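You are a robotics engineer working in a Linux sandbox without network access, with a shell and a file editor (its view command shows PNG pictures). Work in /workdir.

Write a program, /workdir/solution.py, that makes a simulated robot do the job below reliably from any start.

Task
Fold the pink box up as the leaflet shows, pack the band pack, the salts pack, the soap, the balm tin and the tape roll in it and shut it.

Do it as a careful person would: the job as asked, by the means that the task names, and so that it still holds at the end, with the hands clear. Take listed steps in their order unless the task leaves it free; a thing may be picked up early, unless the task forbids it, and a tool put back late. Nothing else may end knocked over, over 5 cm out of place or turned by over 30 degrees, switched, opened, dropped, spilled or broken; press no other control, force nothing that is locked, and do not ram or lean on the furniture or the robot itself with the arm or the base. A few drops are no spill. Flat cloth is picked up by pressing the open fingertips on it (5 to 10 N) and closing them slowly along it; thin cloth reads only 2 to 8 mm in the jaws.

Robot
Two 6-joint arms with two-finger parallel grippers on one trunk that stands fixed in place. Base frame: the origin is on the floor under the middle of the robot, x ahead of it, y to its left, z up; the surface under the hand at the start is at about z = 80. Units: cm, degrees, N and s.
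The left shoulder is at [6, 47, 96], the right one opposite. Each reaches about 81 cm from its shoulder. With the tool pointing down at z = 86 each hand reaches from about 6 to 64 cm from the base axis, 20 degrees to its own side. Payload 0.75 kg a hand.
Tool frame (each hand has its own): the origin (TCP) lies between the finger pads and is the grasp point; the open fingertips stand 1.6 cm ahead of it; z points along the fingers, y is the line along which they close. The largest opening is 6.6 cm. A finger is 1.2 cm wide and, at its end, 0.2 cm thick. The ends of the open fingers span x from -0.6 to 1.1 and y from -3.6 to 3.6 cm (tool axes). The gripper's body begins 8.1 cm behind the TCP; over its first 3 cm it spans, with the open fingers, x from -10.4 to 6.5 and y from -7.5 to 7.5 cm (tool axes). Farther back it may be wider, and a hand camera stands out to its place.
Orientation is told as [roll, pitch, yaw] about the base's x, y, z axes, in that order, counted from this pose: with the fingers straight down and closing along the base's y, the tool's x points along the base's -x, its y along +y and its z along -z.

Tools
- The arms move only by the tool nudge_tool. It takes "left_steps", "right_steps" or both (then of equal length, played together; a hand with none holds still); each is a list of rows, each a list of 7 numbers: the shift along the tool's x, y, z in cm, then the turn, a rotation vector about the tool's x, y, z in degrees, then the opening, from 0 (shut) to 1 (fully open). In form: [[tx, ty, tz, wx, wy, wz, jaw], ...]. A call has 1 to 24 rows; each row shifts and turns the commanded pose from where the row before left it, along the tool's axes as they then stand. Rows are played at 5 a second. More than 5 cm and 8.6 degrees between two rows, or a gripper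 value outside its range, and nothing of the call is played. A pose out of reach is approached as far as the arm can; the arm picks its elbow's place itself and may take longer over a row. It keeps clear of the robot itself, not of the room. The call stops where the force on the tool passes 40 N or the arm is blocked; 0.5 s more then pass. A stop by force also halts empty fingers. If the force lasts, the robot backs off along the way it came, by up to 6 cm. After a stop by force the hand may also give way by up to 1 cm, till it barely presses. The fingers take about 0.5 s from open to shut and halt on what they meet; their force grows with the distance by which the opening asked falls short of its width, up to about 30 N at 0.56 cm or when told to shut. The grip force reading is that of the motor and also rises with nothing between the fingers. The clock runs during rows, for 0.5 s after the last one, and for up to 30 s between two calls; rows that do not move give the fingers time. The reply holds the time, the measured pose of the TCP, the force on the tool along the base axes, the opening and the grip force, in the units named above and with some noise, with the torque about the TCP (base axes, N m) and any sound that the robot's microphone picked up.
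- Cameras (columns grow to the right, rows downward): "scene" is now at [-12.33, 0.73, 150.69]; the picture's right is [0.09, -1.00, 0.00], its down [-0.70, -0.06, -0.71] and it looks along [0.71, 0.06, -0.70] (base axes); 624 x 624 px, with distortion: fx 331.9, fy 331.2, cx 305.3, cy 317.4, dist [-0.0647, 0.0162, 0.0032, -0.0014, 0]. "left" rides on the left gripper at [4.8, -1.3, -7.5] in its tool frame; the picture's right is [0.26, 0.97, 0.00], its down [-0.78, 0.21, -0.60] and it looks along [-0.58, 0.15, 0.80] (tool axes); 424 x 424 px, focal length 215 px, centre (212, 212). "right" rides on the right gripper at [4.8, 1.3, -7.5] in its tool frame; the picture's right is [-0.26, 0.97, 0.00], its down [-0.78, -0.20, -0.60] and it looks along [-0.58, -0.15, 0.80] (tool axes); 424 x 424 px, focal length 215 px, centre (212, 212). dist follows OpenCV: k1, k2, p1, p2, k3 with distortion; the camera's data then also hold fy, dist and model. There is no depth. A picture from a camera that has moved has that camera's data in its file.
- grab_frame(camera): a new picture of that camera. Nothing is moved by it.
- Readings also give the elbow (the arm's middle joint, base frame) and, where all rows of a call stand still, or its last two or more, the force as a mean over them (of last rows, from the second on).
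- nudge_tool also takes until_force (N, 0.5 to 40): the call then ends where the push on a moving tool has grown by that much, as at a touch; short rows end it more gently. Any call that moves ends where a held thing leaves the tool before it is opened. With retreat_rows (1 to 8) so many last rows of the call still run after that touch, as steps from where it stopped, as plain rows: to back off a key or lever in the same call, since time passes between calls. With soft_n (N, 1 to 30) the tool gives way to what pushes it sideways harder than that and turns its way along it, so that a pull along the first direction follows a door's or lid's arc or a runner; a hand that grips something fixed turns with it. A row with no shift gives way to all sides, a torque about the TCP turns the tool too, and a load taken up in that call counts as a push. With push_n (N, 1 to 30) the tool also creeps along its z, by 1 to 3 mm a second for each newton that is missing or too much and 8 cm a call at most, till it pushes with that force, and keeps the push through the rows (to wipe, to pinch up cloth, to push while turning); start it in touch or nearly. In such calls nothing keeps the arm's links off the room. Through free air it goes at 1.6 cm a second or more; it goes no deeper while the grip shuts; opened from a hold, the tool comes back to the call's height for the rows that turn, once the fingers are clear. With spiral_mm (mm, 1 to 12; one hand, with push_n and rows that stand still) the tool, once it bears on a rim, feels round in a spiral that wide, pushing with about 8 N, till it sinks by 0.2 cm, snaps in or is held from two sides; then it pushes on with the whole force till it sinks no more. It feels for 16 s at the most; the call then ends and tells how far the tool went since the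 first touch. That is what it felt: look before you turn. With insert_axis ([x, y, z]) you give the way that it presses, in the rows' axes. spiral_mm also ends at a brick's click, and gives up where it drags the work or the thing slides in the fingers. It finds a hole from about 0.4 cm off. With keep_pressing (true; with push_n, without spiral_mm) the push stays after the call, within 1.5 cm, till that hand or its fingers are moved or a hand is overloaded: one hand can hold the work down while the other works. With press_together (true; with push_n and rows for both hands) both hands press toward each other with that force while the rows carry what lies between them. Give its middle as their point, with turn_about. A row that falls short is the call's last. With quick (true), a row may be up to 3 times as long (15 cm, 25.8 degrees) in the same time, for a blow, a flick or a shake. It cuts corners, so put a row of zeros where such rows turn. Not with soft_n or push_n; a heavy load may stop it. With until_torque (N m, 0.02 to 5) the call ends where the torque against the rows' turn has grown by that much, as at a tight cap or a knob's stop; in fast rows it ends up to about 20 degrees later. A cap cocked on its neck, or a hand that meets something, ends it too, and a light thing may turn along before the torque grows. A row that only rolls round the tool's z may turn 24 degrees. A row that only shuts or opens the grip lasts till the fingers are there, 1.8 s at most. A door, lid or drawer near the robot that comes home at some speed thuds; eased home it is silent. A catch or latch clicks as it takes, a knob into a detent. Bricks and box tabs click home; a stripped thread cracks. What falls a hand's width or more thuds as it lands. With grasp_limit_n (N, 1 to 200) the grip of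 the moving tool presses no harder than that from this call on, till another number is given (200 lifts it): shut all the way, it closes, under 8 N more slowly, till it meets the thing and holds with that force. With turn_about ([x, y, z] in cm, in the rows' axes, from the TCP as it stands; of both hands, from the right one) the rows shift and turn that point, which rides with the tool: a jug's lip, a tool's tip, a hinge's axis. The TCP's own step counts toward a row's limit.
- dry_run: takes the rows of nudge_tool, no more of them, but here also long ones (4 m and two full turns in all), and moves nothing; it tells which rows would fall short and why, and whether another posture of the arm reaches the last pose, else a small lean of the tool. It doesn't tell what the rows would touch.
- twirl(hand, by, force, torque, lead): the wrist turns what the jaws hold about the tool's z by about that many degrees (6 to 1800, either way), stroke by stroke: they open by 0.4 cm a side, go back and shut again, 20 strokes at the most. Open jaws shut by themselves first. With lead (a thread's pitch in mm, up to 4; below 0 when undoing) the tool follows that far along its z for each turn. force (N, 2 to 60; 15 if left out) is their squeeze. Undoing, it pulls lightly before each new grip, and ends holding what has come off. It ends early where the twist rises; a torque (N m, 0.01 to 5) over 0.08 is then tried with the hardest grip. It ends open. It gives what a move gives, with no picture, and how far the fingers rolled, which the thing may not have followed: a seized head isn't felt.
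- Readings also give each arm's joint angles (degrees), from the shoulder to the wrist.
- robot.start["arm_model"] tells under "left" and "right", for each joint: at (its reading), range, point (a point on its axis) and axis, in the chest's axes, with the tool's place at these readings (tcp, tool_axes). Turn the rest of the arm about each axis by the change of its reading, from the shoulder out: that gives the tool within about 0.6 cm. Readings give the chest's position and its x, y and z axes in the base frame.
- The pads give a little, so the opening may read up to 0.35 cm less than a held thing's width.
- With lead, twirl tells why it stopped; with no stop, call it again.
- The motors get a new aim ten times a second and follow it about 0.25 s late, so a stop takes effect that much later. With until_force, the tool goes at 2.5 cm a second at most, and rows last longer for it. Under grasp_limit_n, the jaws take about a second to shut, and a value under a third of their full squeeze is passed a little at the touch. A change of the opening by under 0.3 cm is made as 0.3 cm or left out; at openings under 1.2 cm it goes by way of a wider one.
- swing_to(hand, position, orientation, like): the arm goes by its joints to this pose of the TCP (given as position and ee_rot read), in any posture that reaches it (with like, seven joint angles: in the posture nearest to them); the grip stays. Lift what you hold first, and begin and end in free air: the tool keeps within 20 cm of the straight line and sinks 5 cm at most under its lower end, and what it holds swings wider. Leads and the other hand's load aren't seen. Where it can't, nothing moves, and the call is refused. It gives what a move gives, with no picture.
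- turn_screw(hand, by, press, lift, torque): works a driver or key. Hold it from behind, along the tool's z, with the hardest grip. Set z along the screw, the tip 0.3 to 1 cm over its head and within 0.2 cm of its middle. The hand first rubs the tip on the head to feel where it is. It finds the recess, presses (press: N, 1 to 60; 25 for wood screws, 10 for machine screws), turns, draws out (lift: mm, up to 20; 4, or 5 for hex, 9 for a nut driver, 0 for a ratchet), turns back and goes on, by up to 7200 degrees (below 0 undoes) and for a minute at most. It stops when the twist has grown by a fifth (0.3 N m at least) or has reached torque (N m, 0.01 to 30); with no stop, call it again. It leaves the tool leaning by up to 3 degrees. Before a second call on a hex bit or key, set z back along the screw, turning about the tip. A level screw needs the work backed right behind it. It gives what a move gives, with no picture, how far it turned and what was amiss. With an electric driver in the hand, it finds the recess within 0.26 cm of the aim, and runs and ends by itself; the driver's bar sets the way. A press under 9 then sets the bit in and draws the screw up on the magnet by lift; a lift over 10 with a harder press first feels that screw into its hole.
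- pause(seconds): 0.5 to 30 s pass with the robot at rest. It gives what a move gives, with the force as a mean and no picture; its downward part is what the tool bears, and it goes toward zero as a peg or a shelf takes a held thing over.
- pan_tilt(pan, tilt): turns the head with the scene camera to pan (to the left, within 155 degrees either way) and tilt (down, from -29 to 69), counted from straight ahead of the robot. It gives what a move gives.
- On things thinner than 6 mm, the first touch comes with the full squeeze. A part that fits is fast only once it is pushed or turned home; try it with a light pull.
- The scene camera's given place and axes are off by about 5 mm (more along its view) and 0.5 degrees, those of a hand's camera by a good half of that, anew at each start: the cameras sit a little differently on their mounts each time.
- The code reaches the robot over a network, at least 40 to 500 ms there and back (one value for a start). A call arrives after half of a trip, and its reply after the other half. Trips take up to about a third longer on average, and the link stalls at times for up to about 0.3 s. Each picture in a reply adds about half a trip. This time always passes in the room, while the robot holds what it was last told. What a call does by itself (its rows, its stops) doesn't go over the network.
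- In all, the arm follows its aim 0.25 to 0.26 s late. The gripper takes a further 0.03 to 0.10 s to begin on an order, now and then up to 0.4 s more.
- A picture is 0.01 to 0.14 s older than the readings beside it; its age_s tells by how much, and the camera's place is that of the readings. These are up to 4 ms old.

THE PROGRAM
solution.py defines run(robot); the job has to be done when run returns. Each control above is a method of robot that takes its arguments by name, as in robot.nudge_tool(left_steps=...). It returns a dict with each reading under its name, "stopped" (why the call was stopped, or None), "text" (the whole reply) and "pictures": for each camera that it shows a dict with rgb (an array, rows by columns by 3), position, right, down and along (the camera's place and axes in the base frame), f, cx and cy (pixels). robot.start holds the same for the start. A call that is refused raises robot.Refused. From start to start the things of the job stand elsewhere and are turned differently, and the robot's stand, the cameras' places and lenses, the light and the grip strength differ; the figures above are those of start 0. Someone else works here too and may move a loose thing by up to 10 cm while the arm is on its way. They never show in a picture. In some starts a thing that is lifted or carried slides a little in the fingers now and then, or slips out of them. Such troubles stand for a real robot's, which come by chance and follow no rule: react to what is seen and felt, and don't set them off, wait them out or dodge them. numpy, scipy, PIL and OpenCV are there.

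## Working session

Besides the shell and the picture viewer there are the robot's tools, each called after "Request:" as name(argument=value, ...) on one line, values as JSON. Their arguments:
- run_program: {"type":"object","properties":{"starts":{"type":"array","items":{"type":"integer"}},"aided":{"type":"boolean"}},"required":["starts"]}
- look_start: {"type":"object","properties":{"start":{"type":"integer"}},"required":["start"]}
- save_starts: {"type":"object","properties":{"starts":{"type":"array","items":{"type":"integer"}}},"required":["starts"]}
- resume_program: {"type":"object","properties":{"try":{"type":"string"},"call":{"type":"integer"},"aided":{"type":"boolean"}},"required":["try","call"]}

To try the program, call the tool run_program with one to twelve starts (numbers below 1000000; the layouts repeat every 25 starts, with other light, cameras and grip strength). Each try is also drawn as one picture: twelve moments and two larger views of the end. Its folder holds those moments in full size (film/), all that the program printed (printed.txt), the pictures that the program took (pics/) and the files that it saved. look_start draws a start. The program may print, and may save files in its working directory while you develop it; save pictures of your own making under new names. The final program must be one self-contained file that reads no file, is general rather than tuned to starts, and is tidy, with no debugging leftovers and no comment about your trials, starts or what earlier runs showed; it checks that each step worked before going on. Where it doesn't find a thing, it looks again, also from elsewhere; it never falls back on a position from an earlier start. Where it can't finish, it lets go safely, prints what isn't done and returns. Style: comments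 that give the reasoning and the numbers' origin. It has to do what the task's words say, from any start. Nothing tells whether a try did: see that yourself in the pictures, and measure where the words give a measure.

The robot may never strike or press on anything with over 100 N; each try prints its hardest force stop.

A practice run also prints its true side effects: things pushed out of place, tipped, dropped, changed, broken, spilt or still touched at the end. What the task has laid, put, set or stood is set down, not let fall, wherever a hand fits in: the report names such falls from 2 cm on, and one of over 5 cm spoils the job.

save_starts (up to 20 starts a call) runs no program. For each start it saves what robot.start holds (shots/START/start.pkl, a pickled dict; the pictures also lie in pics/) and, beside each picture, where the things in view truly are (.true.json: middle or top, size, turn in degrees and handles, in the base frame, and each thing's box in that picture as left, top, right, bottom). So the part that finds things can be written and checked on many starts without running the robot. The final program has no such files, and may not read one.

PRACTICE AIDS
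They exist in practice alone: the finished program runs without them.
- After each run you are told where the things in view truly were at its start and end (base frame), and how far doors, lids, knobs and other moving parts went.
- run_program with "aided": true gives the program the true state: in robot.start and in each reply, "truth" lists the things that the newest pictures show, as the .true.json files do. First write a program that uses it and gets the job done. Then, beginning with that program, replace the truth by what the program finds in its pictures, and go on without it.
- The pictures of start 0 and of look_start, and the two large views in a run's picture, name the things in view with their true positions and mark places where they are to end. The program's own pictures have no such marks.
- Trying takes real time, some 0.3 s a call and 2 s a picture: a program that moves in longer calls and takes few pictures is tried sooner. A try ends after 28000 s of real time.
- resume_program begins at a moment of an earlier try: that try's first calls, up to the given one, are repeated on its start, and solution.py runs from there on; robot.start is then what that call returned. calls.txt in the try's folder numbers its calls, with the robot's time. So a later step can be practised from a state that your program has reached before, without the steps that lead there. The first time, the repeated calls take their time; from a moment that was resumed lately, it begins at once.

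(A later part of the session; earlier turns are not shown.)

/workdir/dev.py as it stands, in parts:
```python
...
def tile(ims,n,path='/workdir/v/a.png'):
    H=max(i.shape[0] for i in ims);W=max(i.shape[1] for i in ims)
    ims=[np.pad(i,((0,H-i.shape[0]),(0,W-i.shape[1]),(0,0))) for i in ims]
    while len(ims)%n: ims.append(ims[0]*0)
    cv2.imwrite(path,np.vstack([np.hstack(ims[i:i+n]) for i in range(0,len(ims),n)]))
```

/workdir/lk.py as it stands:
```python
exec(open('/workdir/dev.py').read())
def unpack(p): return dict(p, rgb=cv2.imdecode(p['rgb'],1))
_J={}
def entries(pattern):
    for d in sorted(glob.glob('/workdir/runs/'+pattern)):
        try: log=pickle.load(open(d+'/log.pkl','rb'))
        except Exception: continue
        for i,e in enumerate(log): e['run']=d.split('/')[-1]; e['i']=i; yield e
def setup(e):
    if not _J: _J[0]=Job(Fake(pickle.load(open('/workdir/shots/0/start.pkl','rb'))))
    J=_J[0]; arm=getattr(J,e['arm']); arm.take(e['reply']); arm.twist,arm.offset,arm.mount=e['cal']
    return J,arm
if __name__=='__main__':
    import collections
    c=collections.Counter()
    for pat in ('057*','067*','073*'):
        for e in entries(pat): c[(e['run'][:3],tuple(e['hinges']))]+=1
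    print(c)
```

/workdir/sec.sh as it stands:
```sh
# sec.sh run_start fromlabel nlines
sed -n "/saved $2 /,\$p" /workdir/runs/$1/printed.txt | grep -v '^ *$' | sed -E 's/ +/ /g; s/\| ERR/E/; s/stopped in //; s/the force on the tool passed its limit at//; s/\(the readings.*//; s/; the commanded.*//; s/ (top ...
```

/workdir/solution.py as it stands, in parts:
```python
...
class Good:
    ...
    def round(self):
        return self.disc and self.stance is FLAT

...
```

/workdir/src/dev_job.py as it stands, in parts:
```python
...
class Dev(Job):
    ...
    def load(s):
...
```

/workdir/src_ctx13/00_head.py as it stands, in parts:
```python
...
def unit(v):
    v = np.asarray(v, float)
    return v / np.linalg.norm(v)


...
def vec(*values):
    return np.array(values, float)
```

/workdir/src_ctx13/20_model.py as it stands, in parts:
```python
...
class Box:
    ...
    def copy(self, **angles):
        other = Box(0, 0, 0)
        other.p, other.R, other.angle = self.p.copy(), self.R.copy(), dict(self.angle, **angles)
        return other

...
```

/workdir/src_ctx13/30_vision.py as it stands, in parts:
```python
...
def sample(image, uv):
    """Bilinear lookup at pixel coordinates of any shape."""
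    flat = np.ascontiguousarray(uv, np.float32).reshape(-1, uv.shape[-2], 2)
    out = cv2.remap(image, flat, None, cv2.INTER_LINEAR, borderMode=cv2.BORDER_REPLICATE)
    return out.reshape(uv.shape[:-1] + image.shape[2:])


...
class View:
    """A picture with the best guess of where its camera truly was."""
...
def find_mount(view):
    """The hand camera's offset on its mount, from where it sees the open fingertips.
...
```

```bash
cd /workdir && sed -n '/saved ears-/,$p' runs/082_start102/printed.txt | sed -E 's/ +/ /g' | cut -c1-190 | sed -n 37,66p; cat src/dbg.py; cat src/20_model.py
```

```text
 pinch tilt 1.0 slid 0.09 spare -1.20 dz -0.07 err [-0.3 0.9 -0.1] w4.9/6.6 gf 7.2 F [-2 6 34] [39.9, 29.6] front=48 top=70 frontE+=78 backE+=72
 stroke 48>88 press 16/14 err [-0.4 0. -0.1] w4.4/4.6 gf 2.6 F [ 1 1 20] [39.9, 29.6] front=88 top=70 frontE+=102 frontE-=101 side+=81 backE+=72
look 337 l s256/265 h42/54 box [40.2 29.7] 1.5 ([ 0.2 -0.3]) front=44 side+=80 side-=82 | ERR top=11
look 340 l s270/289 h113/132 box [40.2 29.7] 1.7 ([ 0.1 -0.4]) side+=81 | ERR top=7
 straight err [-0.3 -0.2 0.2] w3.1/2.6 gf 2.2 F [ 3 0 10] [39.7, 30.1] side+=86 backE+=72 front=49 top=73
look 345 l s278/290 h137/147 box [39.3 29.6] 1.4 ([ 0.1 -0.4]) side+=89 | ERR top=7 frontE+=-11
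== saved front call 345 t 638.9
look 349 l s164/190 h64/88 box [39.3 29.7] 1.5 ([ 0.1 -0.3]) side-=84 | ERR frontE+=-11
look 356 l s187/203 h52/85 box [39.8 22.4] 0.8 ([ 0.2 -0.5]) side-=86 | ERR frontE-=-7 frontE+=-11
look 359 l s218/234 h87/103 box [39.7 22.4] 0.5 ([ 0.1 -0.5]) front=48 side+=91 side-=89 | ERR frontE-=-7
 sync r
look 367 r s178/195 h86/105 box [39.7 22.4] 0.6 ([ 0.1 -0.5]) | ERR frontE-=-7
look 370 r s185/205 h48/66 box [39.6 22.4] 0.2 ([ 0. -0.5]) | ERR frontE-=-7
 wall up 84 err [ 0.3 -0.3 -0.7] w3.7/3.7 gf 0.9 F [ -8 -18 2] [39.6, 22.8] frontE-=89 top=82 front=86
 half over err [ 0.1 -0.2 0.3] w2.5/2.8 gf 22.9 F [ -2 -12 17] [39.6, 22.9] frontE-=90 top=93 front=85 inner=16
 straddled err [-0. -0.2 0.1] w5.2/5.1 gf 0.6 F [0 1 7] [39.7, 23.0] frontE-=89 top=94 front=86 inner=13
 STOP 384 stopped in row 10 (right hand): the held thing left the tool; the commanded pose is now the measured one
 240 err [-0.1 0. 0.1] w4.5/4.0 gf 19.1 F [ 6 -5 17] [39.6, 22.3] frontE-=90 top=92 front=90 inner=44
 squeezed 14 err [0.3 0.1 0.2] w4.2/2.0 gf 30.0 F [-8 7 4] [39.8, 21.5] inner=53 front=90 top=86 frontE-=90
 squeezed 14 err [0.3 0.1 0.2] w4.1/2.0 gf 29.2 F [-8 6 4] [39.8, 21.5] inner=54 front=89 top=86 frontE-=90
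 squeezed 14 err [0.2 0.1 0.3] w4.1/2.0 gf 28.8 F [-7 6 5] [39.8, 21.5] inner=55 front=89 top=85 frontE-=90
 squeezed 14 err [0.2 0. 0.2] w4.1/2.0 gf 28.5 F [-6 6 5] [39.8, 21.6] inner=57 front=88 top=84 frontE-=90
 squeezed 22 err [0.6 0.3 1.7] w4.0/2.6 gf 31.4 F [ 6 -1 12] [40.0, 21.3] side+=88 frontE-=95 inner=72 front=91 top=69 back=6
 squeezed 22 err [0.6 0.3 1.7] w4.0/2.6 gf 31.8 F [ 6 -1 12] [40.0, 21.3] side+=88 frontE-=95 inner=73 front=91 top=69 back=6
 squeezed 22 err [0.6 0.3 1.7] w4.0/2.6 gf 31.6 F [ 5 -1 10] [40.0, 21.3] side+=88 frontE-=95 inner=73 front=91 top=69 back=6
 squeezed 22 err [0.6 0.3 1.7] w4.0/2.6 gf 31.6 F [ 6 -2 10] [40.0, 21.3] side+=88 frontE-=95 inner=73 front=91 top=69 back=6
 squeezed -10 err [ 0.1 -0.5 0.3] w2.9/0.9 gf 31.9 F [-10 8 4] [39.5, 21.8] side+=88 inner=106 front=88 top=45 frontE-=90
 squeezed -10 err [ 0.1 -0.5 0.3] w2.8/0.9 gf 32.0 F [-12 7 4] [39.5, 21.8] inner=106 front=88 top=45 frontE-=90
 squeezed -10 err [ 0.1 -0.4 0.3] w2.8/0.9 gf 31.5 F [-10 8 4] [39.5, 21.8] inner=106 front=87 top=45 frontE-=89
 squeezed -10 err [ 0.1 -0.4 0.3] w2.8/0.9 gf 31.6 F [-10 7 5] [39.5, 21.8] inner=106 front=87 top=44 frontE-=89
import pickle, time
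np.set_printoptions(precision=2, suppress=True, linewidth=220)
def draw(view, box, k=1.5, text=''):
    im = cv2.resize(view.rgb[..., ::-1].copy(), None, fx=k, fy=k, interpolation=cv2.INTER_CUBIC)
    if box is not None:
        e = Edges(view, box)
        if len(e.uv):
            v, known = e.response(np.array([-1., 0, 1]))
            for uv, c, val, kn in zip(e.uv, e.crease, v.max(1), known[:, 1]):
                col = (128, 128, 128) if not kn else (0, 0, 255) if val < .3 else (255, 100, 0) if c else (0, 200, 0)
                cv2.circle(im, tuple(int(round(x * 8)) for x in (uv + .5) * k - .5), 12, col, -1, cv2.LINE_AA, 3)
    for i, t in enumerate(text.split('\n')):
        cv2.putText(im, t, (3, 14 + 15 * i), 0, .45, (0, 0, 0), 3); cv2.putText(im, t, (3, 14 + 15 * i), 0, .45, (0, 255, 255), 1)
    return im
TRUE = {'left side': 'side-', 'right side': 'side+', 'left front ear': 'front ear-', 'right front ear': 'front ear+', 'left back ear': 'back ear-', 'right back ear': 'back ear+',
        'front wall': 'front', 'wall top': 'top', 'inner wall': 'inner', 'back wall': 'back', 'lid': 'lid', 'lid flap': 'flap', 'left lid wing': 'wing-', 'right lid wing': 'wing+'}
def true_angles(reply):
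    return {TRUE[d['name'][9:]]: d['now'] for d in reply.get('truth', []) if d['name'][9:] in TRUE and d['name'].startswith('pink box')}
def true_box(reply):
    for d in reply.get('truth', []):
        if d['name'] == 'pink box': return d['centre'], d['yaw'], d['tilt']
def brief(a, least=1.5): return ' '.join('%s=%.0f' % (k.replace(' ear', 'E'), v) for k, v in a.items() if abs(v) >= least)
# ---------------------------------------------------------------- the blank

# The blank in its own frame, in cm, measured on pictures of it: the origin is under the
# middle of the floor, y points to the lid and x along the front wall. Panels that come
# in pairs end in "-" or "+" after the sign of their x.
CARD = 0.3
HALF_X, FRONT_Y, BACK_Y = 11.15, -8.17, 8.15        # the creases round the floor
WALL = 4.9
EAR_Y, TOP_Y, INNER_Y, INNER_END = 7.83, -13.07, -13.73, -18.5
LID_Y, LID_X, FLAP_Y, FLAP_END, WING_END = 13.06, 10.78, 28.35, 32.4, 14.9


class Panel:
    """A stiff panel. Its outline starts with the two ends of its crease."""

    def __init__(self, parent, outline, joined=(), marks=()):
        self.parent, self.outline = parent, np.array(outline, float)
        a, b = self.outline[:2]
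        along = unit(b - a)
        out = vec(-along[1], along[0])
        if out @ (self.outline.mean(0) - a) < 0:
            out = -out
        self.pivot = vec(*(a + b) / 2, CARD / 2)
        self.out = vec(*out, 0)
        self.axis = np.cross(self.out, Z)       # a positive angle lifts the panel
        self.length = ((self.outline - a) @ out).max()
        self.hull = cv2.convexHull(self.outline.astype(np.float32))[:, 0].astype(float)
        # Cut edges, each as two ends and the direction away from the card.
        self.cuts = []
        for i, a in enumerate(self.outline):
            b = self.outline[(i + 1) % len(self.outline)]
            n = unit(vec(b[1] - a[1], a[0] - b[0]))
            if n @ (a - self.outline.mean(0)) < 0:
                n = -n
            if i > 0 and i not in joined:
                self.cuts.append((a, b, n))
        self.cuts += [tuple(np.array(v, float) for v in mark) for mark in marks]


def make_panels():
    def across(x0, y0, x1, y1):
        return [(-x0, y0), (x0, y0), (x1, y1), (-x1, y1)]

    slots = [mark for s in (-1, 1) for mark in (
        ((4.25 * s, -7.37), (7.85 * s, -7.37), (0, -1)),
        ((4.25 * s, -7.82), (7.85 * s, -7.82), (0, 1)))]
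    panels = {
        "floor": Panel(None, across(HALF_X, FRONT_Y, HALF_X, BACK_Y), range(4), slots),
        "front": Panel("floor", across(11.28, FRONT_Y, 11.28, TOP_Y), [2]),
        "top": Panel("front", across(10.8, TOP_Y, 10.78, INNER_Y), [2]),
        "inner": Panel("top", across(10.78, INNER_Y, 10.55, INNER_END), [2], [
            ((x0, y), (x1, y), (0, -1)) for x0, x1, y in (
                (-10.5, -7.9, INNER_END), (-7.5, -4.6, -18.8), (-4.2, 4.2, INNER_END),
                (4.6, 7.5, -18.8), (7.9, 10.5, INNER_END))]),
        "back": Panel("floor", across(11.25, BACK_Y, 11.25, LID_Y), [2]),
        "lid": Panel("back", across(LID_X, LID_Y, LID_X, FLAP_Y), range(4)),
        "flap": Panel("lid", across(10.35, FLAP_Y, 9.2, FLAP_END))}
    for s, tag in ((-1, "-"), (1, "+")):
        def mirrored(*points):
            return [(s * x, y) for x, y in points]
        panels["side" + tag] = Panel("floor", mirrored(
            (HALF_X, -EAR_Y), (HALF_X, EAR_Y), (16.07, EAR_Y), (16.07, -EAR_Y)), [1, 3])
        panels["front ear" + tag] = Panel("side" + tag, mirrored(
            (11.42, -EAR_Y), (15.95, -EAR_Y), (15.9, -11.9), (14.9, -13.85), (11.42, -13.85)))
        panels["back ear" + tag] = Panel("side" + tag, mirrored(
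            (11.5, EAR_Y), (15.95, EAR_Y), (15.9, 11.5), (14.95, 13.4), (11.5, 13.4)))
        panels["wing" + tag] = Panel("lid", mirrored(
            (LID_X, 13.55), (LID_X, 27.6), (WING_END, 26.1), (WING_END, 18.3), (13.9, 16.0),
            (12.6, 14.45)))
    return panels


PANELS = make_panels()
HINGES = [name for name in PANELS if name != "floor"]


class Box:
    """Where the blank lies and how far each crease is folded (degrees)."""

    def __init__(self, x, y, yaw):
        self.p, self.R = vec(x, y, TABLE), turn(Z, yaw)
        self.angle = dict.fromkeys(HINGES, 0.0)

    def copy(self, **angles):
        other = Box(0, 0, 0)
        other.p, other.R, other.angle = self.p.copy(), self.R.copy(), dict(self.angle, **angles)
        return other

    def moved(self, x, y, yaw):
        other = Box(x, y, yaw)
        other.angle = dict(self.angle)
        return other

    @property
    def yaw(self):
        return math.degrees(math.atan2(self.R[1, 0], self.R[0, 0]))

    def at(self, x, y, z=0.0):
        return self.p + self.R @ vec(x, y, z)

    def frames(self):
        """For each panel the turn and shift that take its flat points to the base frame."""
        frames = {"floor": (self.R, self.p)}
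        for name in HINGES:
            panel = PANELS[name]
            R, t = frames[panel.parent]
            fold = turn(panel.axis, self.angle[name])
            frames[name] = (R @ fold, R @ (panel.pivot - fold @ panel.pivot) + t)
        return frames
```

View /workdir/runs/082_start102/film/03_673s.png

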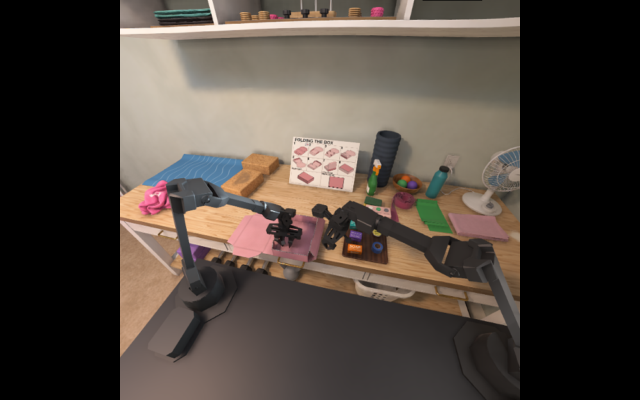

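```bash
cd /workdir && cat t_rep.py; python3 - <<'E'
import pickle,cv2,numpy as np
L=pickle.load(open('runs/082_start102/log.pkl','rb'))
ims=[]
for l in L:
    if 340<=l['n']<=440:
        print(l['n'],l['arm'],{k:round(v) for k,v in l['known'].items() if 'front' in k or 'side' in k or k in('top','inner')}, 'model',{k:round(v) for k,v in l['before'].items() if 'front e' in k})
        if l['n'] in (359,367,370,424): ims.append(cv2.imdecode(l['pic']['rgb'],1)[...,::-1])
cv2.imwrite('v/a.png',np.hstack(ims))
E
```

```text
# replay looks of a new-format log; the model before each look is the logged one
from lk import *
def views(e):
    J,arm=setup(e)
    scene=View(unpack(e['scene'])); close=View(unpack(e['pic']),arm); scene.spread,close.spread=e['spreads']
    if e['head']: scene.given=scene.p,scene.R=e['head']; scene.pivot=scene.p
    box=Box(0,0,0); box.p,box.R,box.angle=e['p'].copy(),e['R'].copy(),dict(e['before'])
    return scene,close,box
def crop(scene,box,k=2):
    im=draw(scene,box,k); u=(np.clip(scene.project(box.at(0,4,3)).astype(int),120,624-120))*k
    return im[u[1]-240:u[1]+240,u[0]-240:u[0]+240]
if __name__=='__main__':
    ims=[]
    for e in entries(sys.argv[1]):
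        if str(e['n']) in sys.argv[2:]:
            scene,close,box=views(e); box=survey(scene,close,box,e['hinges'])
            print(e['n'],e['tb'],box.p,box.yaw,scene.found,scene.shown,close.found,close.shown,brief(e['known']),'|',brief({h:box.angle[h]-a for h,a in e['known'].items()},5))
            ims+=[crop(scene,box),draw(close,box,480/424,str(e['n']))]
    tile(ims,4 if len(ims)>2 else 2)
340 left {'side+': 81, 'inner': 1, 'front': 50, 'top': 73} model {'front ear-': 79, 'front ear+': 76}
345 left {'side+': 90, 'inner': 1, 'front': 49, 'top': 73, 'front ear+': 87} model {'front ear-': 79, 'front ear+': 76}
349 left {'side-': 82, 'front ear-': 80, 'inner': 1, 'front': 49, 'top': 73, 'front ear+': 87, 'side+': 90} model {'front ear-': 79, 'front ear+': 76}
356 left {'side-': 89, 'front ear-': 86, 'inner': 1, 'front': 48, 'top': 73, 'front ear+': 87, 'side+': 90} model {'front ear-': 79, 'front ear+': 76}
359 left {'side-': 89, 'front ear-': 86, 'inner': 1, 'front': 48, 'top': 73, 'side+': 90} model {'front ear-': 79, 'front ear+': 76}
367 right {'side-': 89, 'inner': 1, 'top': 73, 'front ear-': 86, 'front': 48, 'side+': 90} model {'front ear-': 79, 'front ear+': 76}
370 right {'side-': 89, 'front ear-': 86, 'inner': 1, 'top': 73, 'front': 48, 'side+': 90} model {'front ear-': 79, 'front ear+': 76}
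424 left {'side-': 89, 'front ear-': 87, 'inner': 60, 'front': 54, 'top': 60, 'side+': 89} model {'front ear-': 79, 'front ear+': 76}
432 right {'side-': 89, 'front ear-': 87, 'top': 60, 'inner': 60, 'front': 54, 'side+': 89} model {'front ear-': 79, 'front ear+': 76}
```

View /workdir/v/a.png

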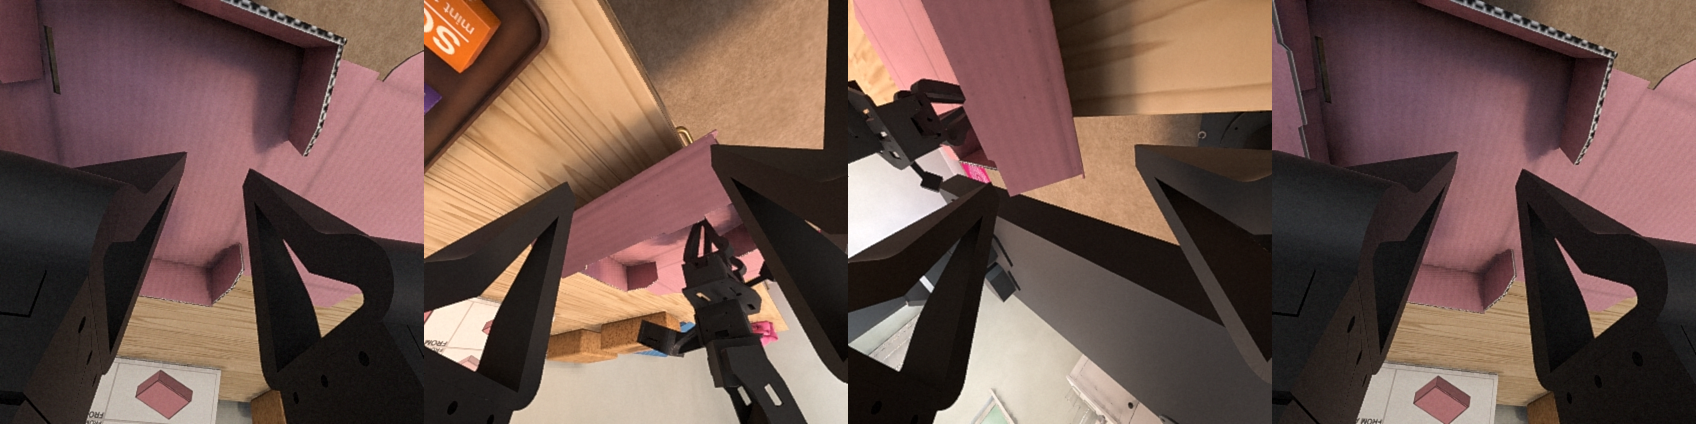

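```bash
cd /workdir && sh sec.sh 082_start119 ears- 30; cat t_m.py
```

```text
look 256 l s270/302 h78/87 box [43.1 28.9] 2.8 ([0.8 0.4]) side-=73 E 
look 263 l s240/263 h84/97 box [39.4 27.5] -0.5 ([0.8 0.5]) side-=89 E 
look 266 l s296/310 h84/115 box [39.5 27.6] -0.1 ([0.9 0.6]) E 
 pinch tilt -2.7 slid 0.04 spare -0.04 dz 0.40 err [0.4 0.1 0.6] w6.0/6.6 gf 9.8 F [ 3 1 38] [38.7, 26.8] side+=69
 stroke 0>49 press 23/14 err [0.1 0.5 0.1] w4.2/5.5 gf 0.0 F [ 3 -2 10] [38.6, 26.8] side+=69
look 277 l s301/314 h73/100 box [39.6 27.4] -0.1 ([1. 0.5]) E 
 STOP 281 row 3 (left hand):  49 N 
 sync l
look 286 l s295/305 h77/98 box [39.6 27.9] -0.1 ([0.9 0.5]) E 
 STOP 291 row 2 (left hand):  44 N 
 pinch tilt -3.3 slid 0.25 spare 0.28 dz 0.40 err [0. 0. 0.] w6.3/6.6 gf 1.6 F [ 1 -3 4] [38.7, 27.2] side+=69
 sync l
look 296 l s302/314 h77/96 box [39.7 27.7] -0.3 ([1. 0.5]) E 
 STOP 300 row 3 (left hand):  50 N 
 sync l
look 305 l s291/303 h77/99 box [39.7 27.8] -0.3 ([0.9 0.6]) E 
 STOP 309 row 3 (left hand):  51 N 
 sync l
look 314 l s289/299 h78/98 box [39.7 27.8] -0.3 ([0.9 0.6]) E 
 STOP 318 row 3 (left hand):  53 N 
 sync l
look 323 l s287/295 h80/101 box [39.7 27.8] -0.3 ([0.9 0.6]) E 
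 STOP 327 row 3 (left hand):  40 N 
 sync l
look 332 l s285/295 h74/97 box [39.8 27.8] -0.3 ([1. 0.6]) E 
 STOP 336 row 3 (left hand):  54 N 
 sync l
look 341 l s282/294 h74/95 box [39.8 27.8] -0.3 ([1. 0.6]) E 
 STOP 345 row 3 (left hand):  54 N 
import pickle,sys,numpy as np
np.set_printoptions(precision=2,suppress=True,linewidth=200)
M=pickle.load(open('runs/%s/moves.pkl'%sys.argv[1],'rb'))
a,b=int(sys.argv[2]),int(sys.argv[3])
for m in M:
    if a<=m['n']<=b: print(m['n'],m['arm'][0],m['by'],'P%.0f'%m['press'],'q',np.degrees(m['q']).round(0),'lead',np.degrees(m['qc']-m['q']).round(1),'err',m['err'].round(1),'F',np.round(m['F']), 'L',np.degrees(m['learnt'][:,1:3]).ravel().round(1))
```

```bash
cd /workdir && for s in 119 114 115 116 117 120 122 104 105 111 118 102; do echo -n "$s: "; grep -o 'dz -\?[0-9.]*' runs/082_start$s/printed.txt | head -22 | cut -c4- | tr '\n' ' '; echo; done; head -30 runs/082_start119/printed.txt | sed -E 's/ +/ /g' | cut -c1-150; cat src/45_look.py; grep -n "def find_mount" -A48 src/30_vision.py
```

```text
119: 0.32 0.40 0.40 0.40 0.38 0.40 0.40 0.40 0.40 0.40 0.40 0.40 0.40 0.40 0.40 
114: 0.06 0.09 0.06 0.03 0.02 0.02 -0.03 -0.07 -0.05 -0.14 -0.10 0.03 -0.14 
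115: -0.10 -0.08 -0.08 -0.05 0.09 0.08 -0.05 -0.09 -0.21 -0.21 -0.09 -0.17 -0.07 -0.12 -0.03 
116: 0.08 -0.01 0.01 -0.01 -0.08 -0.12 -0.09 -0.10 -0.13 -0.15 -0.10 -0.03 -0.06 -0.13 
117: 0.00 -0.01 -0.03 -0.04 0.00 -0.06 -0.03 -0.04 -0.07 -0.13 -0.08 0.11 -0.08 -0.10 
120: 0.04 0.05 0.04 0.04 0.03 0.10 -0.04 -0.05 -0.04 -0.02 -0.06 -0.11 -0.08 -0.10 -0.20 -0.15 
122: 0.03 0.20 -0.03 -0.09 0.00 0.05 -0.06 -0.13 0.01 -0.06 -0.02 -0.09 -0.04 -0.02 0.04 -0.03 -0.07 
104: -0.09 -0.09 -0.10 -0.10 -0.06 -0.02 -0.06 -0.15 -0.14 -0.05 -0.02 -0.12 -0.12 -0.12 -0.21 -0.28 
105: -0.11 -0.04 -0.03 -0.08 -0.13 -0.07 -0.05 -0.28 -0.16 -0.17 -0.20 -0.27 -0.29 -0.22 -0.07 -0.20 -0.30 
111: -0.07 -0.14 -0.16 -0.14 -0.10 -0.14 -0.08 -0.18 -0.23 -0.21 -0.16 -0.16 -0.24 -0.18 -0.18 -0.15 -0.16 
118: -0.02 -0.01 -0.05 -0.13 -0.12 -0.20 -0.13 -0.01 -0.04 -0.07 -0.17 -0.21 0.12 -0.01 -0.11 -0.09 -0.06 -0.05 -0.06 -0.03 -0.09 
102: -0.03 -0.05 -0.07 -0.06 -0.06 -0.12 -0.05 -0.11 -0.11 -0.18 -0.13 -0.04 -0.21 -0.06 -0.07 
 sync r
 sync l
look 9 l s391/399 h293/359 box [46.1 26.1] 13.6 ([1. 0.9]) | ERR 
look 12 l s326/340 h93/115 box [46.1 26. ] 13.5 ([1. 0.8]) side-=0 | ERR 
 STOP 16 stopped in row 3 (left hand): the force on the tool passed its limit at 40 N (the readings are from after the 
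 sync l
look 21 l s326/348 h91/113 box [46.1 26. ] 13.5 ([1. 0.8]) side-=-0 | ERR 
 pinch tilt -2.7 slid 0.00 spare 0.10 dz 0.32 err [0.1 0.1 0. ] w6.2/6.6 gf 10.0 F [-2 0 24] [45.3, 25.3] 
 stroke 0>56 press 15/11 err [ 0.3 0.1 -0.5] w4.3/5.5 gf 0.1 F [-12 7 15] [45.4, 25.2] 
look 31 l s325/342 h95/109 box [46.6 25.8] 14.0 ([1.1 0.8]) side-=0 | ERR 
 pinch tilt -3.3 slid 0.38 spare 0.14 dz 0.40 err [-0.2 0.1 -0. ] w6.2/6.6 gf 9.8 F [-3 2 29] [45.6, 25.0] 
 stroke 0>56 press 16/11 err [ 0.4 0.1 -0.6] w4.2/5.5 gf 0.0 F [-12 6 12] [45.8, 25.0] 
look 41 l s324/344 h91/110 box [46.8 25.7] 14.5 ([1. 0.8]) side-=0 | ERR 
 pinch tilt -2.9 slid 0.16 spare 0.20 dz 0.40 err [0.1 0.2 0. ] w6.3/6.6 gf 10.3 F [ 3 -2 27] [46.0, 24.9] 
 stroke 0>56 press 17/12 err [ 0.4 0. -0.5] w4.3/5.6 gf 0.0 F [-10 6 13] [46.3, 24.7] side-=6
look 50 l s319/346 h93/109 box [47.3 25.4] 15.1 ([1. 0.8]) side-=4 | ERR 
 pinch tilt -3.6 slid 1.01 spare -0.50 dz 0.40 err [-0.5 0.1 0.1] w5.6/6.6 gf 9.5 F [-6 0 28] [46.4, 24.6] 
 stroke 0>56 press 18/12 err [ 0. -0.3 -0.1] w4.7/4.9 gf 6.8 F [-16 5 19] [47.3, 24.6] side-=47
look 59 l s312/346 h87/103 box [48.4 25.6] 15.7 ([1. 0.8]) side-=16 | ERR 
 pinch tilt 1.0 slid 0.00 spare 0.15 dz 0.38 err [0.1 0.2 0. ] w6.2/6.6 gf 10.2 F [-1 0 22] [47.4, 24.8] side-=20
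 stroke 16>79 press 14/12 err [ 0.3 -0.1 -0.1] w4.8/5.1 gf 6.3 F [-15 6 20] [47.8, 24.6] side-=86
look 69 l s297/328 h87/101 box [49.9 26. ] 16.5 ([0.9 0.8]) side-=38 | ERR 
Trying to fold up the near side: the box has crept away.
 sync r
look 80 l s303/319 h92/111 box [49.9 26. ] 16.5 ([0.9 0.8]) side-=37 front ear-=-0 back ear-=-0 | ERR 
 pinch tilt 1.0 slid 0.29 spare -1.19 dz 0.40 err [0.6 0.1 0.1] w4.9/6.6 gf 5.1 F [ 4 -1 20] [48.8, 25.2] side-=57
 stroke 52>143 press 14/12 err [ 0.2 -0.2 0.2] w1.2/1.1 gf 9.5 F [-10 3 24] [49.3, 25.1] side-=144 backE-=-22 frontE-=-22
look 90 l s292/305 h89/90 box [50.3 26. ] 16.3 ([0.9 0.8]) side-=84 front ear-=-10 back ear-=-10 | ERR 
 stroke 84>150 press 14/12 err [ 0.3 -0.3 0.1] w2.4/2.5 gf 1.7 F [-11 2 20] [49.8, 25.1] side-=155 backE-=-59 frontE-=-59
 STOP 95 stopped in row 1 (left hand): the held thing left the tool; the commanded pose is now the measured one
def survey(scene, close, box, hinges):
    """Bring the model up to date from a scene picture and a hand's.

    hinges gives the creases that may have gone far, each with its least and greatest angle.
    """
    def scan_all(views, step):
        for i, (hinge, (low, high)) in enumerate(hinges.items()):
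            angles = [np.clip(new.angle[hinge], low, high), *np.arange(low, high + 1, step)]
            if hinge == "back" and "lid" in hinges:
                # Little shows of the back wall: it is told by where it brings the lid.
                pairs = [new.copy(back=b, lid=l) for b in angles[::2] for l in np.arange(*hinges["lid"], 3.0)]
                only = moved_by(["back"]) & ~moved_by(["flap"])
                new.angle = max(pairs, key=lambda pair: likeness(views, pair, only)).angle
                continue
            new.angle[hinge] = scan(views, new, hinge, angles, list(hinges)[i + 1:])

    still = ~moved_by(hinges)
    spread, scene.spread = scene.spread, scene.spread / 100
    new = fit([scene], box, slide=2, spin=4, reach=(10, 6, 3, 2, 2), only=still)
    if new.quality < 0.7:
        other = fit([scene], find_blank(scene, box, box.yaw + np.arange(-45, 46, 3)), slide=2, spin=4,
                    reach=(5, 3, 2, 2), only=still)
        new = max(new, other, key=lambda b: b.quality)
    scene.spread, views = spread, [scene, close]
    new = fit(views, new, reach=(20, 12, 7, 4), only=still)
    for _ in range(2):
        scan_all(views, 2.5)
        loose = {h: 5.0 if h in hinges else 1.5 for h in HINGES if h in hinges or abs(new.angle[h]) > 5}
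        new = fit(views, new, loose, reach=(9, 5, 3, 2.5))
    return new


88:def find_mount(view):
89-    """The hand camera's offset on its mount, from where it sees the open fingertips.
90-
91-    The outlines are those of the fingers in the left camera; the right one is its mirror.
92-    """
93-    arm = view.arm
94-    outlines = ([(104, 151.3), (139.2, 148.2), (137.3, 169.5), (118.3, 203.5)],
95-                [(277.5, 242.6), (271.5, 200.6), (279.6, 183.6), (312.6, 202.6)])
96-    light = view.light if arm.name == "left" else view.light[:, ::-1].copy()
97-    shifts = np.stack(np.meshgrid(*[np.arange(-16, 16.1, 0.5)] * 2), -1)
98-    across, targets = [], []
99-    for side, outline in zip((-1, 1), np.array(outlines)):
100-        score = 0.0
101-        for a, b in zip(outline[:-1], outline[1:]):
102-            n = unit(vec(b[1] - a[1], a[0] - b[0]))
103-            uv = shifts[:, :, None] + np.linspace(a, b, 14)[2:-2]
104-            score = score + (sample(light, uv + n) - sample(light, uv - n)).mean(-1)
105-        uv = outline[1:3].mean(0) + shifts.reshape(-1, 2)[score.argmax()]
106-        if arm.name == "right":
107-            uv[0], side = light.shape[1] - 1 - uv[0], -side
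108-        ray = unit(view.rays(uv)[0])
109-        pose = arm.pose()
110-        across.append(np.eye(3) - np.outer(ray, ray))
111-        targets.append(across[-1] @ (pose.tip + side * pose.gap / 2 * pose.R[:, 1] - view.p))
112-    move = np.linalg.lstsq(np.vstack(across), np.concatenate(targets), rcond=None)[0]
113-    return arm.mount + arm.pose().R.T @ move
114-
115-
116-def find_blank(view, box, yaws):
117-    """The box in a scene picture: its outline, as folded so far, is slid and turned over the pink."""
118-    cell = 0.5
119-    xs, ys = np.arange(-10, 110, cell), np.arange(-50, 100, cell)
120-    pink, seen = view.from_above(view.pink, xs, ys, TABLE)
121-    seen &= view.from_above(view.dark, xs, ys, TABLE)[0] == 0
122-    # The card reads about 0.35 and the bench about -0.15.
123-    vote = (np.clip((pink - 0.1) / 0.15, -1, 1) * seen).astype(np.float32)
124-    best, box = (-np.inf,), box.copy()
125-    for yaw in yaws:
126-        shape, box.R = np.zeros((145, 145), np.uint8), turn(Z, yaw)
127-        for name, (R, t) in box.frames().items():
128-            rays = PANELS[name].outline @ R[:, :2].T + t - view.p
129-            corners = (view.p + rays * (TABLE - view.p[2]) / rays[:, 2:] - box.p)[:, :2] / cell + 72
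130-            cv2.fillPoly(shape, [np.round(corners * 16).astype(np.int32)], 1, shift=4)
131-        template = 2.0 * shape - cv2.dilate(shape, disc(5))
132-        _, score, _, (i, j) = cv2.minMaxLoc(
133-            cv2.matchTemplate(vote, template.astype(np.float32), cv2.TM_CCORR))
134-        best = max(best, (score / np.abs(template).sum(), xs[i + 72], ys[j + 72], yaw))
135-    return box.moved(*best[1:])
136-
```

```bash
cd /workdir && cat lk.py | head -50; sed -n 1,87p src/30_vision.py
```

```text
exec(open('/workdir/dev.py').read())
def unpack(p): return dict(p, rgb=cv2.imdecode(p['rgb'],1))
_J={}
def entries(pattern):
    for d in sorted(glob.glob('/workdir/runs/'+pattern)):
        try: log=pickle.load(open(d+'/log.pkl','rb'))
        except Exception: continue
        for i,e in enumerate(log): e['run']=d.split('/')[-1]; e['i']=i; yield e
def setup(e):
    if not _J: _J[0]=Job(Fake(pickle.load(open('/workdir/shots/0/start.pkl','rb'))))
    J=_J[0]; arm=getattr(J,e['arm']); arm.take(e['reply']); arm.twist,arm.offset,arm.mount=e['cal']
    return J,arm
if __name__=='__main__':
    import collections
    c=collections.Counter()
    for pat in ('057*','067*','073*'):
        for e in entries(pat): c[(e['run'][:3],tuple(e['hinges']))]+=1
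    print(c)
# ---------------------------------------------------------------- pictures

def sample(image, uv):
    """Bilinear lookup at pixel coordinates of any shape."""
    flat = np.ascontiguousarray(uv, np.float32).reshape(-1, uv.shape[-2], 2)
    out = cv2.remap(image, flat, None, cv2.INTER_LINEAR, borderMode=cv2.BORDER_REPLICATE)
    return out.reshape(uv.shape[:-1] + image.shape[2:])


def disc(radius):
    return cv2.getStructuringElement(cv2.MORPH_ELLIPSE, (2 * radius + 1,) * 2)


class View:
    """A picture with the best guess of where its camera truly was."""

    def __init__(self, picture, arm=None):
        self.arm, self.rgb = arm, np.asarray(picture["rgb"])
        self.f = vec(picture["f"], picture.get("fy", picture["f"]))
        self.centre = vec(picture["cx"], picture["cy"]) - 0.5
        self.dist = np.array(picture.get("dist", np.zeros(5)), float)
        self.p = np.array(picture["position"], float)
        self.R = orthonormal(np.array([picture[k] for k in ("right", "down", "along")]).T)
        self.pivot = self.p
        if arm:
            pose = arm.pose()
            self.pivot = pose.tip - pose.R @ TIP
            self.p = self.pivot + pose.R @ ((self.p - arm.read_p) @ arm.read_R + arm.mount)
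            self.R = pose.R @ arm.read_R.T @ self.R
        self.given = self.p, self.R
        # Logarithms make the contrasts independent of exposure and colour cast.
        log = np.log(cv2.GaussianBlur(self.rgb.astype(np.float32), (0, 0), 0.8) + 12)
        self.log = log
        self.light = log.mean(2)
        self.pink = log[..., 0] + log[..., 2] - 2 * log[..., 1]
        # The robot is nearly black: broad dark patches may hide anything.
        bright = np.percentile(self.rgb.max(2), 90)
        dark = (cv2.blur(self.rgb.max(2), (3, 3)) < 0.42 * bright) & (self.pink < 0.22)
        self.dark = cv2.morphologyEx(dark.astype(np.uint8), cv2.MORPH_OPEN, disc(3))
        self.hidden = cv2.dilate(self.dark, disc(4))
        if arm:
            for s in (-1, 1):
                tip = pose.tip + pose.R @ vec(0, s * pose.gap / 2, -0.2)
                cv2.circle(self.hidden, tuple(int(v) for v in self.project(tip)), 16, 1, -1)

    def depth(self, points):
        return (points - self.p) @ self.R[:, 2]

    def project(self, points):
        c = (points - self.p) @ self.R
        xy = np.clip(c[..., :2] / np.maximum(c[..., 2:], 1e-3), -2, 2)
        if self.dist.any():
            k1, k2, p1, p2, k3 = self.dist
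            x, y = xy[..., 0], xy[..., 1]
            r2 = x * x + y * y
            k = 1 + r2 * (k1 + r2 * (k2 + r2 * k3))
            xy = np.stack([x * k + 2 * p1 * x * y + p2 * (r2 + 2 * x * x),
                           y * k + 2 * p2 * x * y + p1 * (r2 + 2 * y * y)], -1)
        return xy * self.f + self.centre

    def rays(self, uv):
        K = np.array([[self.f[0], 0, self.centre[0]], [0, self.f[1], self.centre[1]], [0, 0, 1]])
        xy = cv2.undistortPoints(np.array(uv, float).reshape(-1, 1, 2), K, self.dist)[:, 0]
        return np.c_[xy, np.ones(len(xy))] @ self.R.T

    def inside(self, uv, margin=3):
        return ((uv > margin) & (uv < vec(*self.light.shape[::-1]) - 1 - margin)).all(-1)

    def shift(self, spin, move):
        """Correct the camera's pose by a turn about its pivot and a shift."""
        R = rot(spin)
        self.p, self.R = self.pivot + move + R @ (self.p - self.pivot), R @ self.R
        self.pivot = self.pivot + move

    def correction(self):
        """Turn and shift of the camera since the picture was taken."""
        p, R = self.given
        spin = self.R @ R.T
        return rotvec(spin), self.p - p - (np.eye(3) - spin.T) @ (self.p - self.pivot)

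    def from_above(self, image, xs, ys, z):
        """The image laid on a level grid, and which cells it shows."""
        grid = np.stack([*np.meshgrid(xs, ys), np.full((len(ys), len(xs)), z)], -1)
        uv = self.project(grid)
        return sample(image, uv), self.inside(uv) & (self.depth(grid) > 2)
```

```bash
cd /workdir && cat dev.py; cat > t_mount.py <<'E'
from lk import *
import collections
R=collections.defaultdict(list); used={}
for e in entries(sys.argv[1]):
    if e['reply'][e['arm']+'_grip_width']<6.4: continue
    k=(e['run'],e['arm'])
    if len(R[k])>=14: continue
    J,arm=setup(e); used[k]=arm.mount.copy()
    R[k].append(find_mount(View(unpack(e['pic']),arm)))
for k,v in R.items():
    v=np.array(v); print(k,len(v),'used',used[k],'median',np.median(v,0),'mad',np.median(np.abs(v-np.median(v,0)),0))
E
python3 t_mount.py '082*'; python3 t_mount.py '081*'
```

```text
# offline helpers
import glob,pickle,json,sys
exec(compile(''.join(open(f).read() for f in sorted(glob.glob('/workdir/src/[0-5]*.py'))),'/workdir/solution.py','exec'))
exec(open('/workdir/src/dbg.py').read())
def truth(i):
    t={}
    for c in ('scene','left','right'):
        t.update({d['name']:d for d in json.load(open(f'/workdir/shots/{i}/pics/000_{c}.true.json'))['things']})
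    return t
class Fake:
    def __init__(s,start): s.start=start
def tile(ims,n,path='/workdir/v/a.png'):
    H=max(i.shape[0] for i in ims);W=max(i.shape[1] for i in ims)
    ims=[np.pad(i,((0,H-i.shape[0]),(0,W-i.shape[1]),(0,0))) for i in ims]
    while len(ims)%n: ims.append(ims[0]*0)
    cv2.imwrite(path,np.vstack([np.hstack(ims[i:i+n]) for i in range(0,len(ims),n)]))
('082_start102', 'left') 14 used [-0.37 -0.05 -0.14] median [-0.37 -0.03 -0.18] mad [0.04 0.04 0.02]
('082_start102', 'right') 2 used [-0.16 -0.17  0.17] median [-0.13 -0.17  0.19] mad [0.01 0.01 0.03]
('082_start104', 'left') 14 used [-0.22 -0.01  0.15] median [-0.22 -0.01  0.15] mad [0.02 0.02 0.04]
('082_start104', 'right') 2 used [ 0.33 -0.15 -0.29] median [ 0.1  -0.04  0.25] mad [0.15 0.16 0.59]
('082_start105', 'left') 14 used [-0.1   0.06  0.48] median [-0.09  0.04  0.53] mad [0.02 0.   0.03]
('082_start105', 'right') 2 used [-0.06 -0.02  0.48] median [-0.03 -0.09  0.42] mad [0.04 0.08 0.01]
('082_start111', 'left') 14 used [-0.36 -0.16  0.21] median [-0.34 -0.13  0.21] mad [0.02 0.02 0.04]
('082_start111', 'right') 8 used [-0.62  0.    0.77] median [-0.54 -0.02  0.72] mad [0.03 0.02 0.02]
('082_start114', 'left') 14 used [ 0.19  0.27 -0.17] median [ 0.19  0.28 -0.13] mad [0.07 0.07 0.08]
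('082_start114', 'right') 2 used [-0.37 -0.26  0.38] median [-0.35 -0.28  0.34] mad [0.01 0.02 0.01]
('082_start115', 'left') 14 used [ 0.1  -0.12 -0.44] median [ 0.08 -0.16 -0.39] mad [0.02 0.05 0.05]
('082_start115', 'right') 2 used [-0.03 -0.06 -0.26] median [ 0.02 -0.14 -0.34] mad [0.01 0.01 0.05]
('082_start116', 'left') 14 used [ 0.03 -0.16 -0.04] median [ 0.02 -0.15 -0.02] mad [0.03 0.04 0.05]
('082_start116', 'right') 2 used [-0.37 -0.02  0.48] median [-0.24 -0.01  0.32] mad [0.03 0.01 0.02]
('082_start117', 'left') 14 used [-0.23  0.09 -0.  ] median [-0.25  0.11 -0.03] mad [0.03 0.02 0.04]
('082_start117', 'right') 3 used [-0.5   0.04  0.15] median [-0.35  0.08  0.13] mad [0.04 0.07 0.08]
('082_start118', 'left') 14 used [-0.1  -0.24  0.25] median [-0.1  -0.21  0.26] mad [0.02 0.03 0.02]
('082_start118', 'right') 3 used [ 0.2   0.06 -0.1 ] median [ 0.31  0.08 -0.11] mad [0.   0.04 0.  ]
('082_start119', 'left') 14 used [-0.36 -0.31  0.69] median [ 0.1  -0.07 -0.51] mad [0.03 0.03 0.04]
('082_start120', 'left') 14 used [-0.43  0.25  0.37] median [-0.4   0.21  0.42] mad [0.03 0.03 0.02]
('082_start120', 'right') 2 used [0.29 0.14 0.01] median [ 0.36  0.12 -0.03] mad [0.06 0.02 0.03]
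('082_start122', 'left') 14 used [-0.27  0.02  0.35] median [-0.27  0.01  0.31] mad [0.01 0.01 0.03]
('082_start122', 'right') 2 used [-0.2  -0.13  0.2 ] median [-0.15 -0.13  0.1 ] mad [0.06 0.02 0.04]
('081_start100', 'left') 14 used [-0.31 -0.03 -0.17] median [-0.3  -0.05 -0.16] mad [0.02 0.03 0.05]
('081_start100', 'right') 3 used [ 0.25  0.09 -0.29] median [ 0.27  0.08 -0.37] mad [0.03 0.1  0.1 ]
('081_start101', 'left') 14 used [-0.03  0.07  0.11] median [-0.01  0.06  0.1 ] mad [0.03 0.02 0.03]
('081_start101', 'right') 4 used [-0.23  0.12  0.05] median [-0.16  0.09  0.  ] mad [0.05 0.07 0.03]
('081_start103', 'left') 14 used [-0.31  0.15  0.07] median [-0.26  0.15  0.1 ] mad [0.01 0.02 0.02]
('081_start103', 'right') 4 used [-0.04  0.35  0.84] median [-0.14  0.4   0.39] mad [0.04 0.07 0.03]
('081_start104', 'left') 14 used [-0.22 -0.01  0.15] median [-0.23 -0.01  0.15] mad [0.01 0.02 0.03]
('081_start104', 'right') 8 used [ 0.33 -0.15 -0.29] median [ 0.11 -0.02  0.3 ] mad [0.22 0.12 0.61]
('081_start105', 'left') 14 used [-0.1   0.06  0.48] median [-0.09  0.03  0.55] mad [0.01 0.02 0.05]
('081_start105', 'right') 8 used [-0.06 -0.02  0.48] median [-0.09  0.01  0.42] mad [0.03 0.03 0.1 ]
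('081_start106', 'left') 14 used [-0.19  0.18  0.25] median [-0.19  0.19  0.3 ] mad [0.02 0.02 0.03]
('081_start106', 'right') 7 used [ 0.38  0.09 -0.14] median [-0.12  0.31  1.06] mad [0.03 0.05 0.06]
('081_start108', 'left') 14 used [ 0.07 -0.21 -0.44] median [ 0.06 -0.18 -0.48] mad [0.01 0.02 0.03]
('081_start108', 'right') 3 used [-0.12  0.05  0.18] median [-0.02  0.06  0.09] mad [0.01 0.   0.03]
('081_start109', 'left') 14 used [-0.64 -0.13 -0.16] median [-0.61 -0.11 -0.17] mad [0.03 0.01 0.05]
('081_start109', 'right') 2 used [0.3  0.1  0.12] median [ 0.5   0.07 -0.2 ] mad [0.16 0.05 0.32]
('081_start111', 'left') 14 used [-0.36 -0.16  0.21] median [-0.37 -0.13  0.21] mad [0.03 0.03 0.02]
('081_start111', 'right') 2 used [-0.62  0.    0.77] median [-0.5  -0.    0.71] mad [0.04 0.03 0.02]
('081_start118', 'left') 14 used [-0.1  -0.24  0.25] median [-0.12 -0.21  0.25] mad [0.04 0.03 0.03]
('081_start118', 'right') 2 used [ 0.2   0.06 -0.1 ] median [ 0.42  0.03 -0.34] mad [0.16 0.04 0.23]
('081_start123', 'left') 14 used [-0.14 -0.17  0.29] median [-0.14 -0.14  0.28] mad [0.01 0.02 0.04]
('081_start123', 'right') 3 used [-0.19  0.23  0.16] median [-0.13  0.18  0.11] mad [0.09 0.09 0.  ]
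('081_start124', 'left') 14 used [-0.47  0.08  0.32] median [-0.47  0.13  0.32] mad [0.04 0.04 0.05]
('081_start124', 'right') 3 used [ 0.11 -0.07  0.16] median [ 0.26 -0.08  0.47] mad [0.02 0.05 0.13]
```

```bash
cd /workdir && cat > t_mount2.py <<'E'
from lk import *
def det(rgb,name):
    v=View(dict(rgb=rgb,f=215,cx=212,cy=212,position=[0,0,0],right=[1,0,0],down=[0,1,0],along=[0,0,1]))
    outlines = ([(104, 151.3), (139.2, 148.2), (137.3, 169.5), (118.3, 203.5)],[(277.5, 242.6), (271.5, 200.6), (279.6, 183.6), (312.6, 202.6)])
    light = v.light if name == "left" else v.light[:, ::-1].copy()
    im=(rgb if name=='left' else rgb[:,::-1])[...,::-1]; im=cv2.resize((255*(im/255.)**.6).astype(np.uint8),None,fx=2,fy=2,interpolation=cv2.INTER_CUBIC)
    shifts = np.stack(np.meshgrid(*[np.arange(-16, 16.1, 0.5)] * 2), -1); out=[]
    for outline in np.array(outlines):
        score=0
        for a, b in zip(outline[:-1], outline[1:]):
            n = unit(vec(b[1] - a[1], a[0] - b[0])); uv = shifts[:, :, None] + np.linspace(a, b, 14)[2:-2]
            score = score + (sample(light, uv + n) - sample(light, uv - n)).mean(-1)
        s=shifts.reshape(-1,2)[score.argmax()]; out.append((s,round(float(score.max()),2)))
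        cv2.polylines(im,[np.round((outline+s+.5)*2-.5).astype(np.int32)],False,(0,255,0),1)
    print(name,out); return im[200:620,80:760]
ims=[]
for run,name,k in (('082_start111','right',2),('081_start106','right',2),('082_start119','left',1)):
    if '119' in run: ims.append(det(cv2.imread(sorted(glob.glob('runs/%s/pics/*_%s.png'%(run,name)))[0])[...,::-1].copy(),name)); print(sorted(glob.glob('runs/%s/pics/*_%s.png'%(run,name)))[0])
    for e in [e for e in entries(run) if e['arm']==name][:k]: ims.append(det(unpack(e['pic'])['rgb'],name))
tile(ims,2)
E
python3 t_mount2.py
```

```text
right [(array([ 0., -7.]), 1.48), (array([12. , -4.5]), 1.1)]
right [(array([ 0., -7.]), 1.83), (array([11.5, -2.5]), 1.22)]
right [(array([4.5, 6.5]), 2.06), (array([-0.5,  3. ]), 1.41)]
right [(array([4.5, 6.5]), 2.35), (array([0.5, 1. ]), 1.07)]
left [(array([ 9. , -1.5]), 1.75), (array([16. ,  5.5]), 1.35)]
runs/082_start119/pics/000_left.png
left [(array([ 9. , -1.5]), 1.75), (array([16. ,  5.5]), 1.35)]
```

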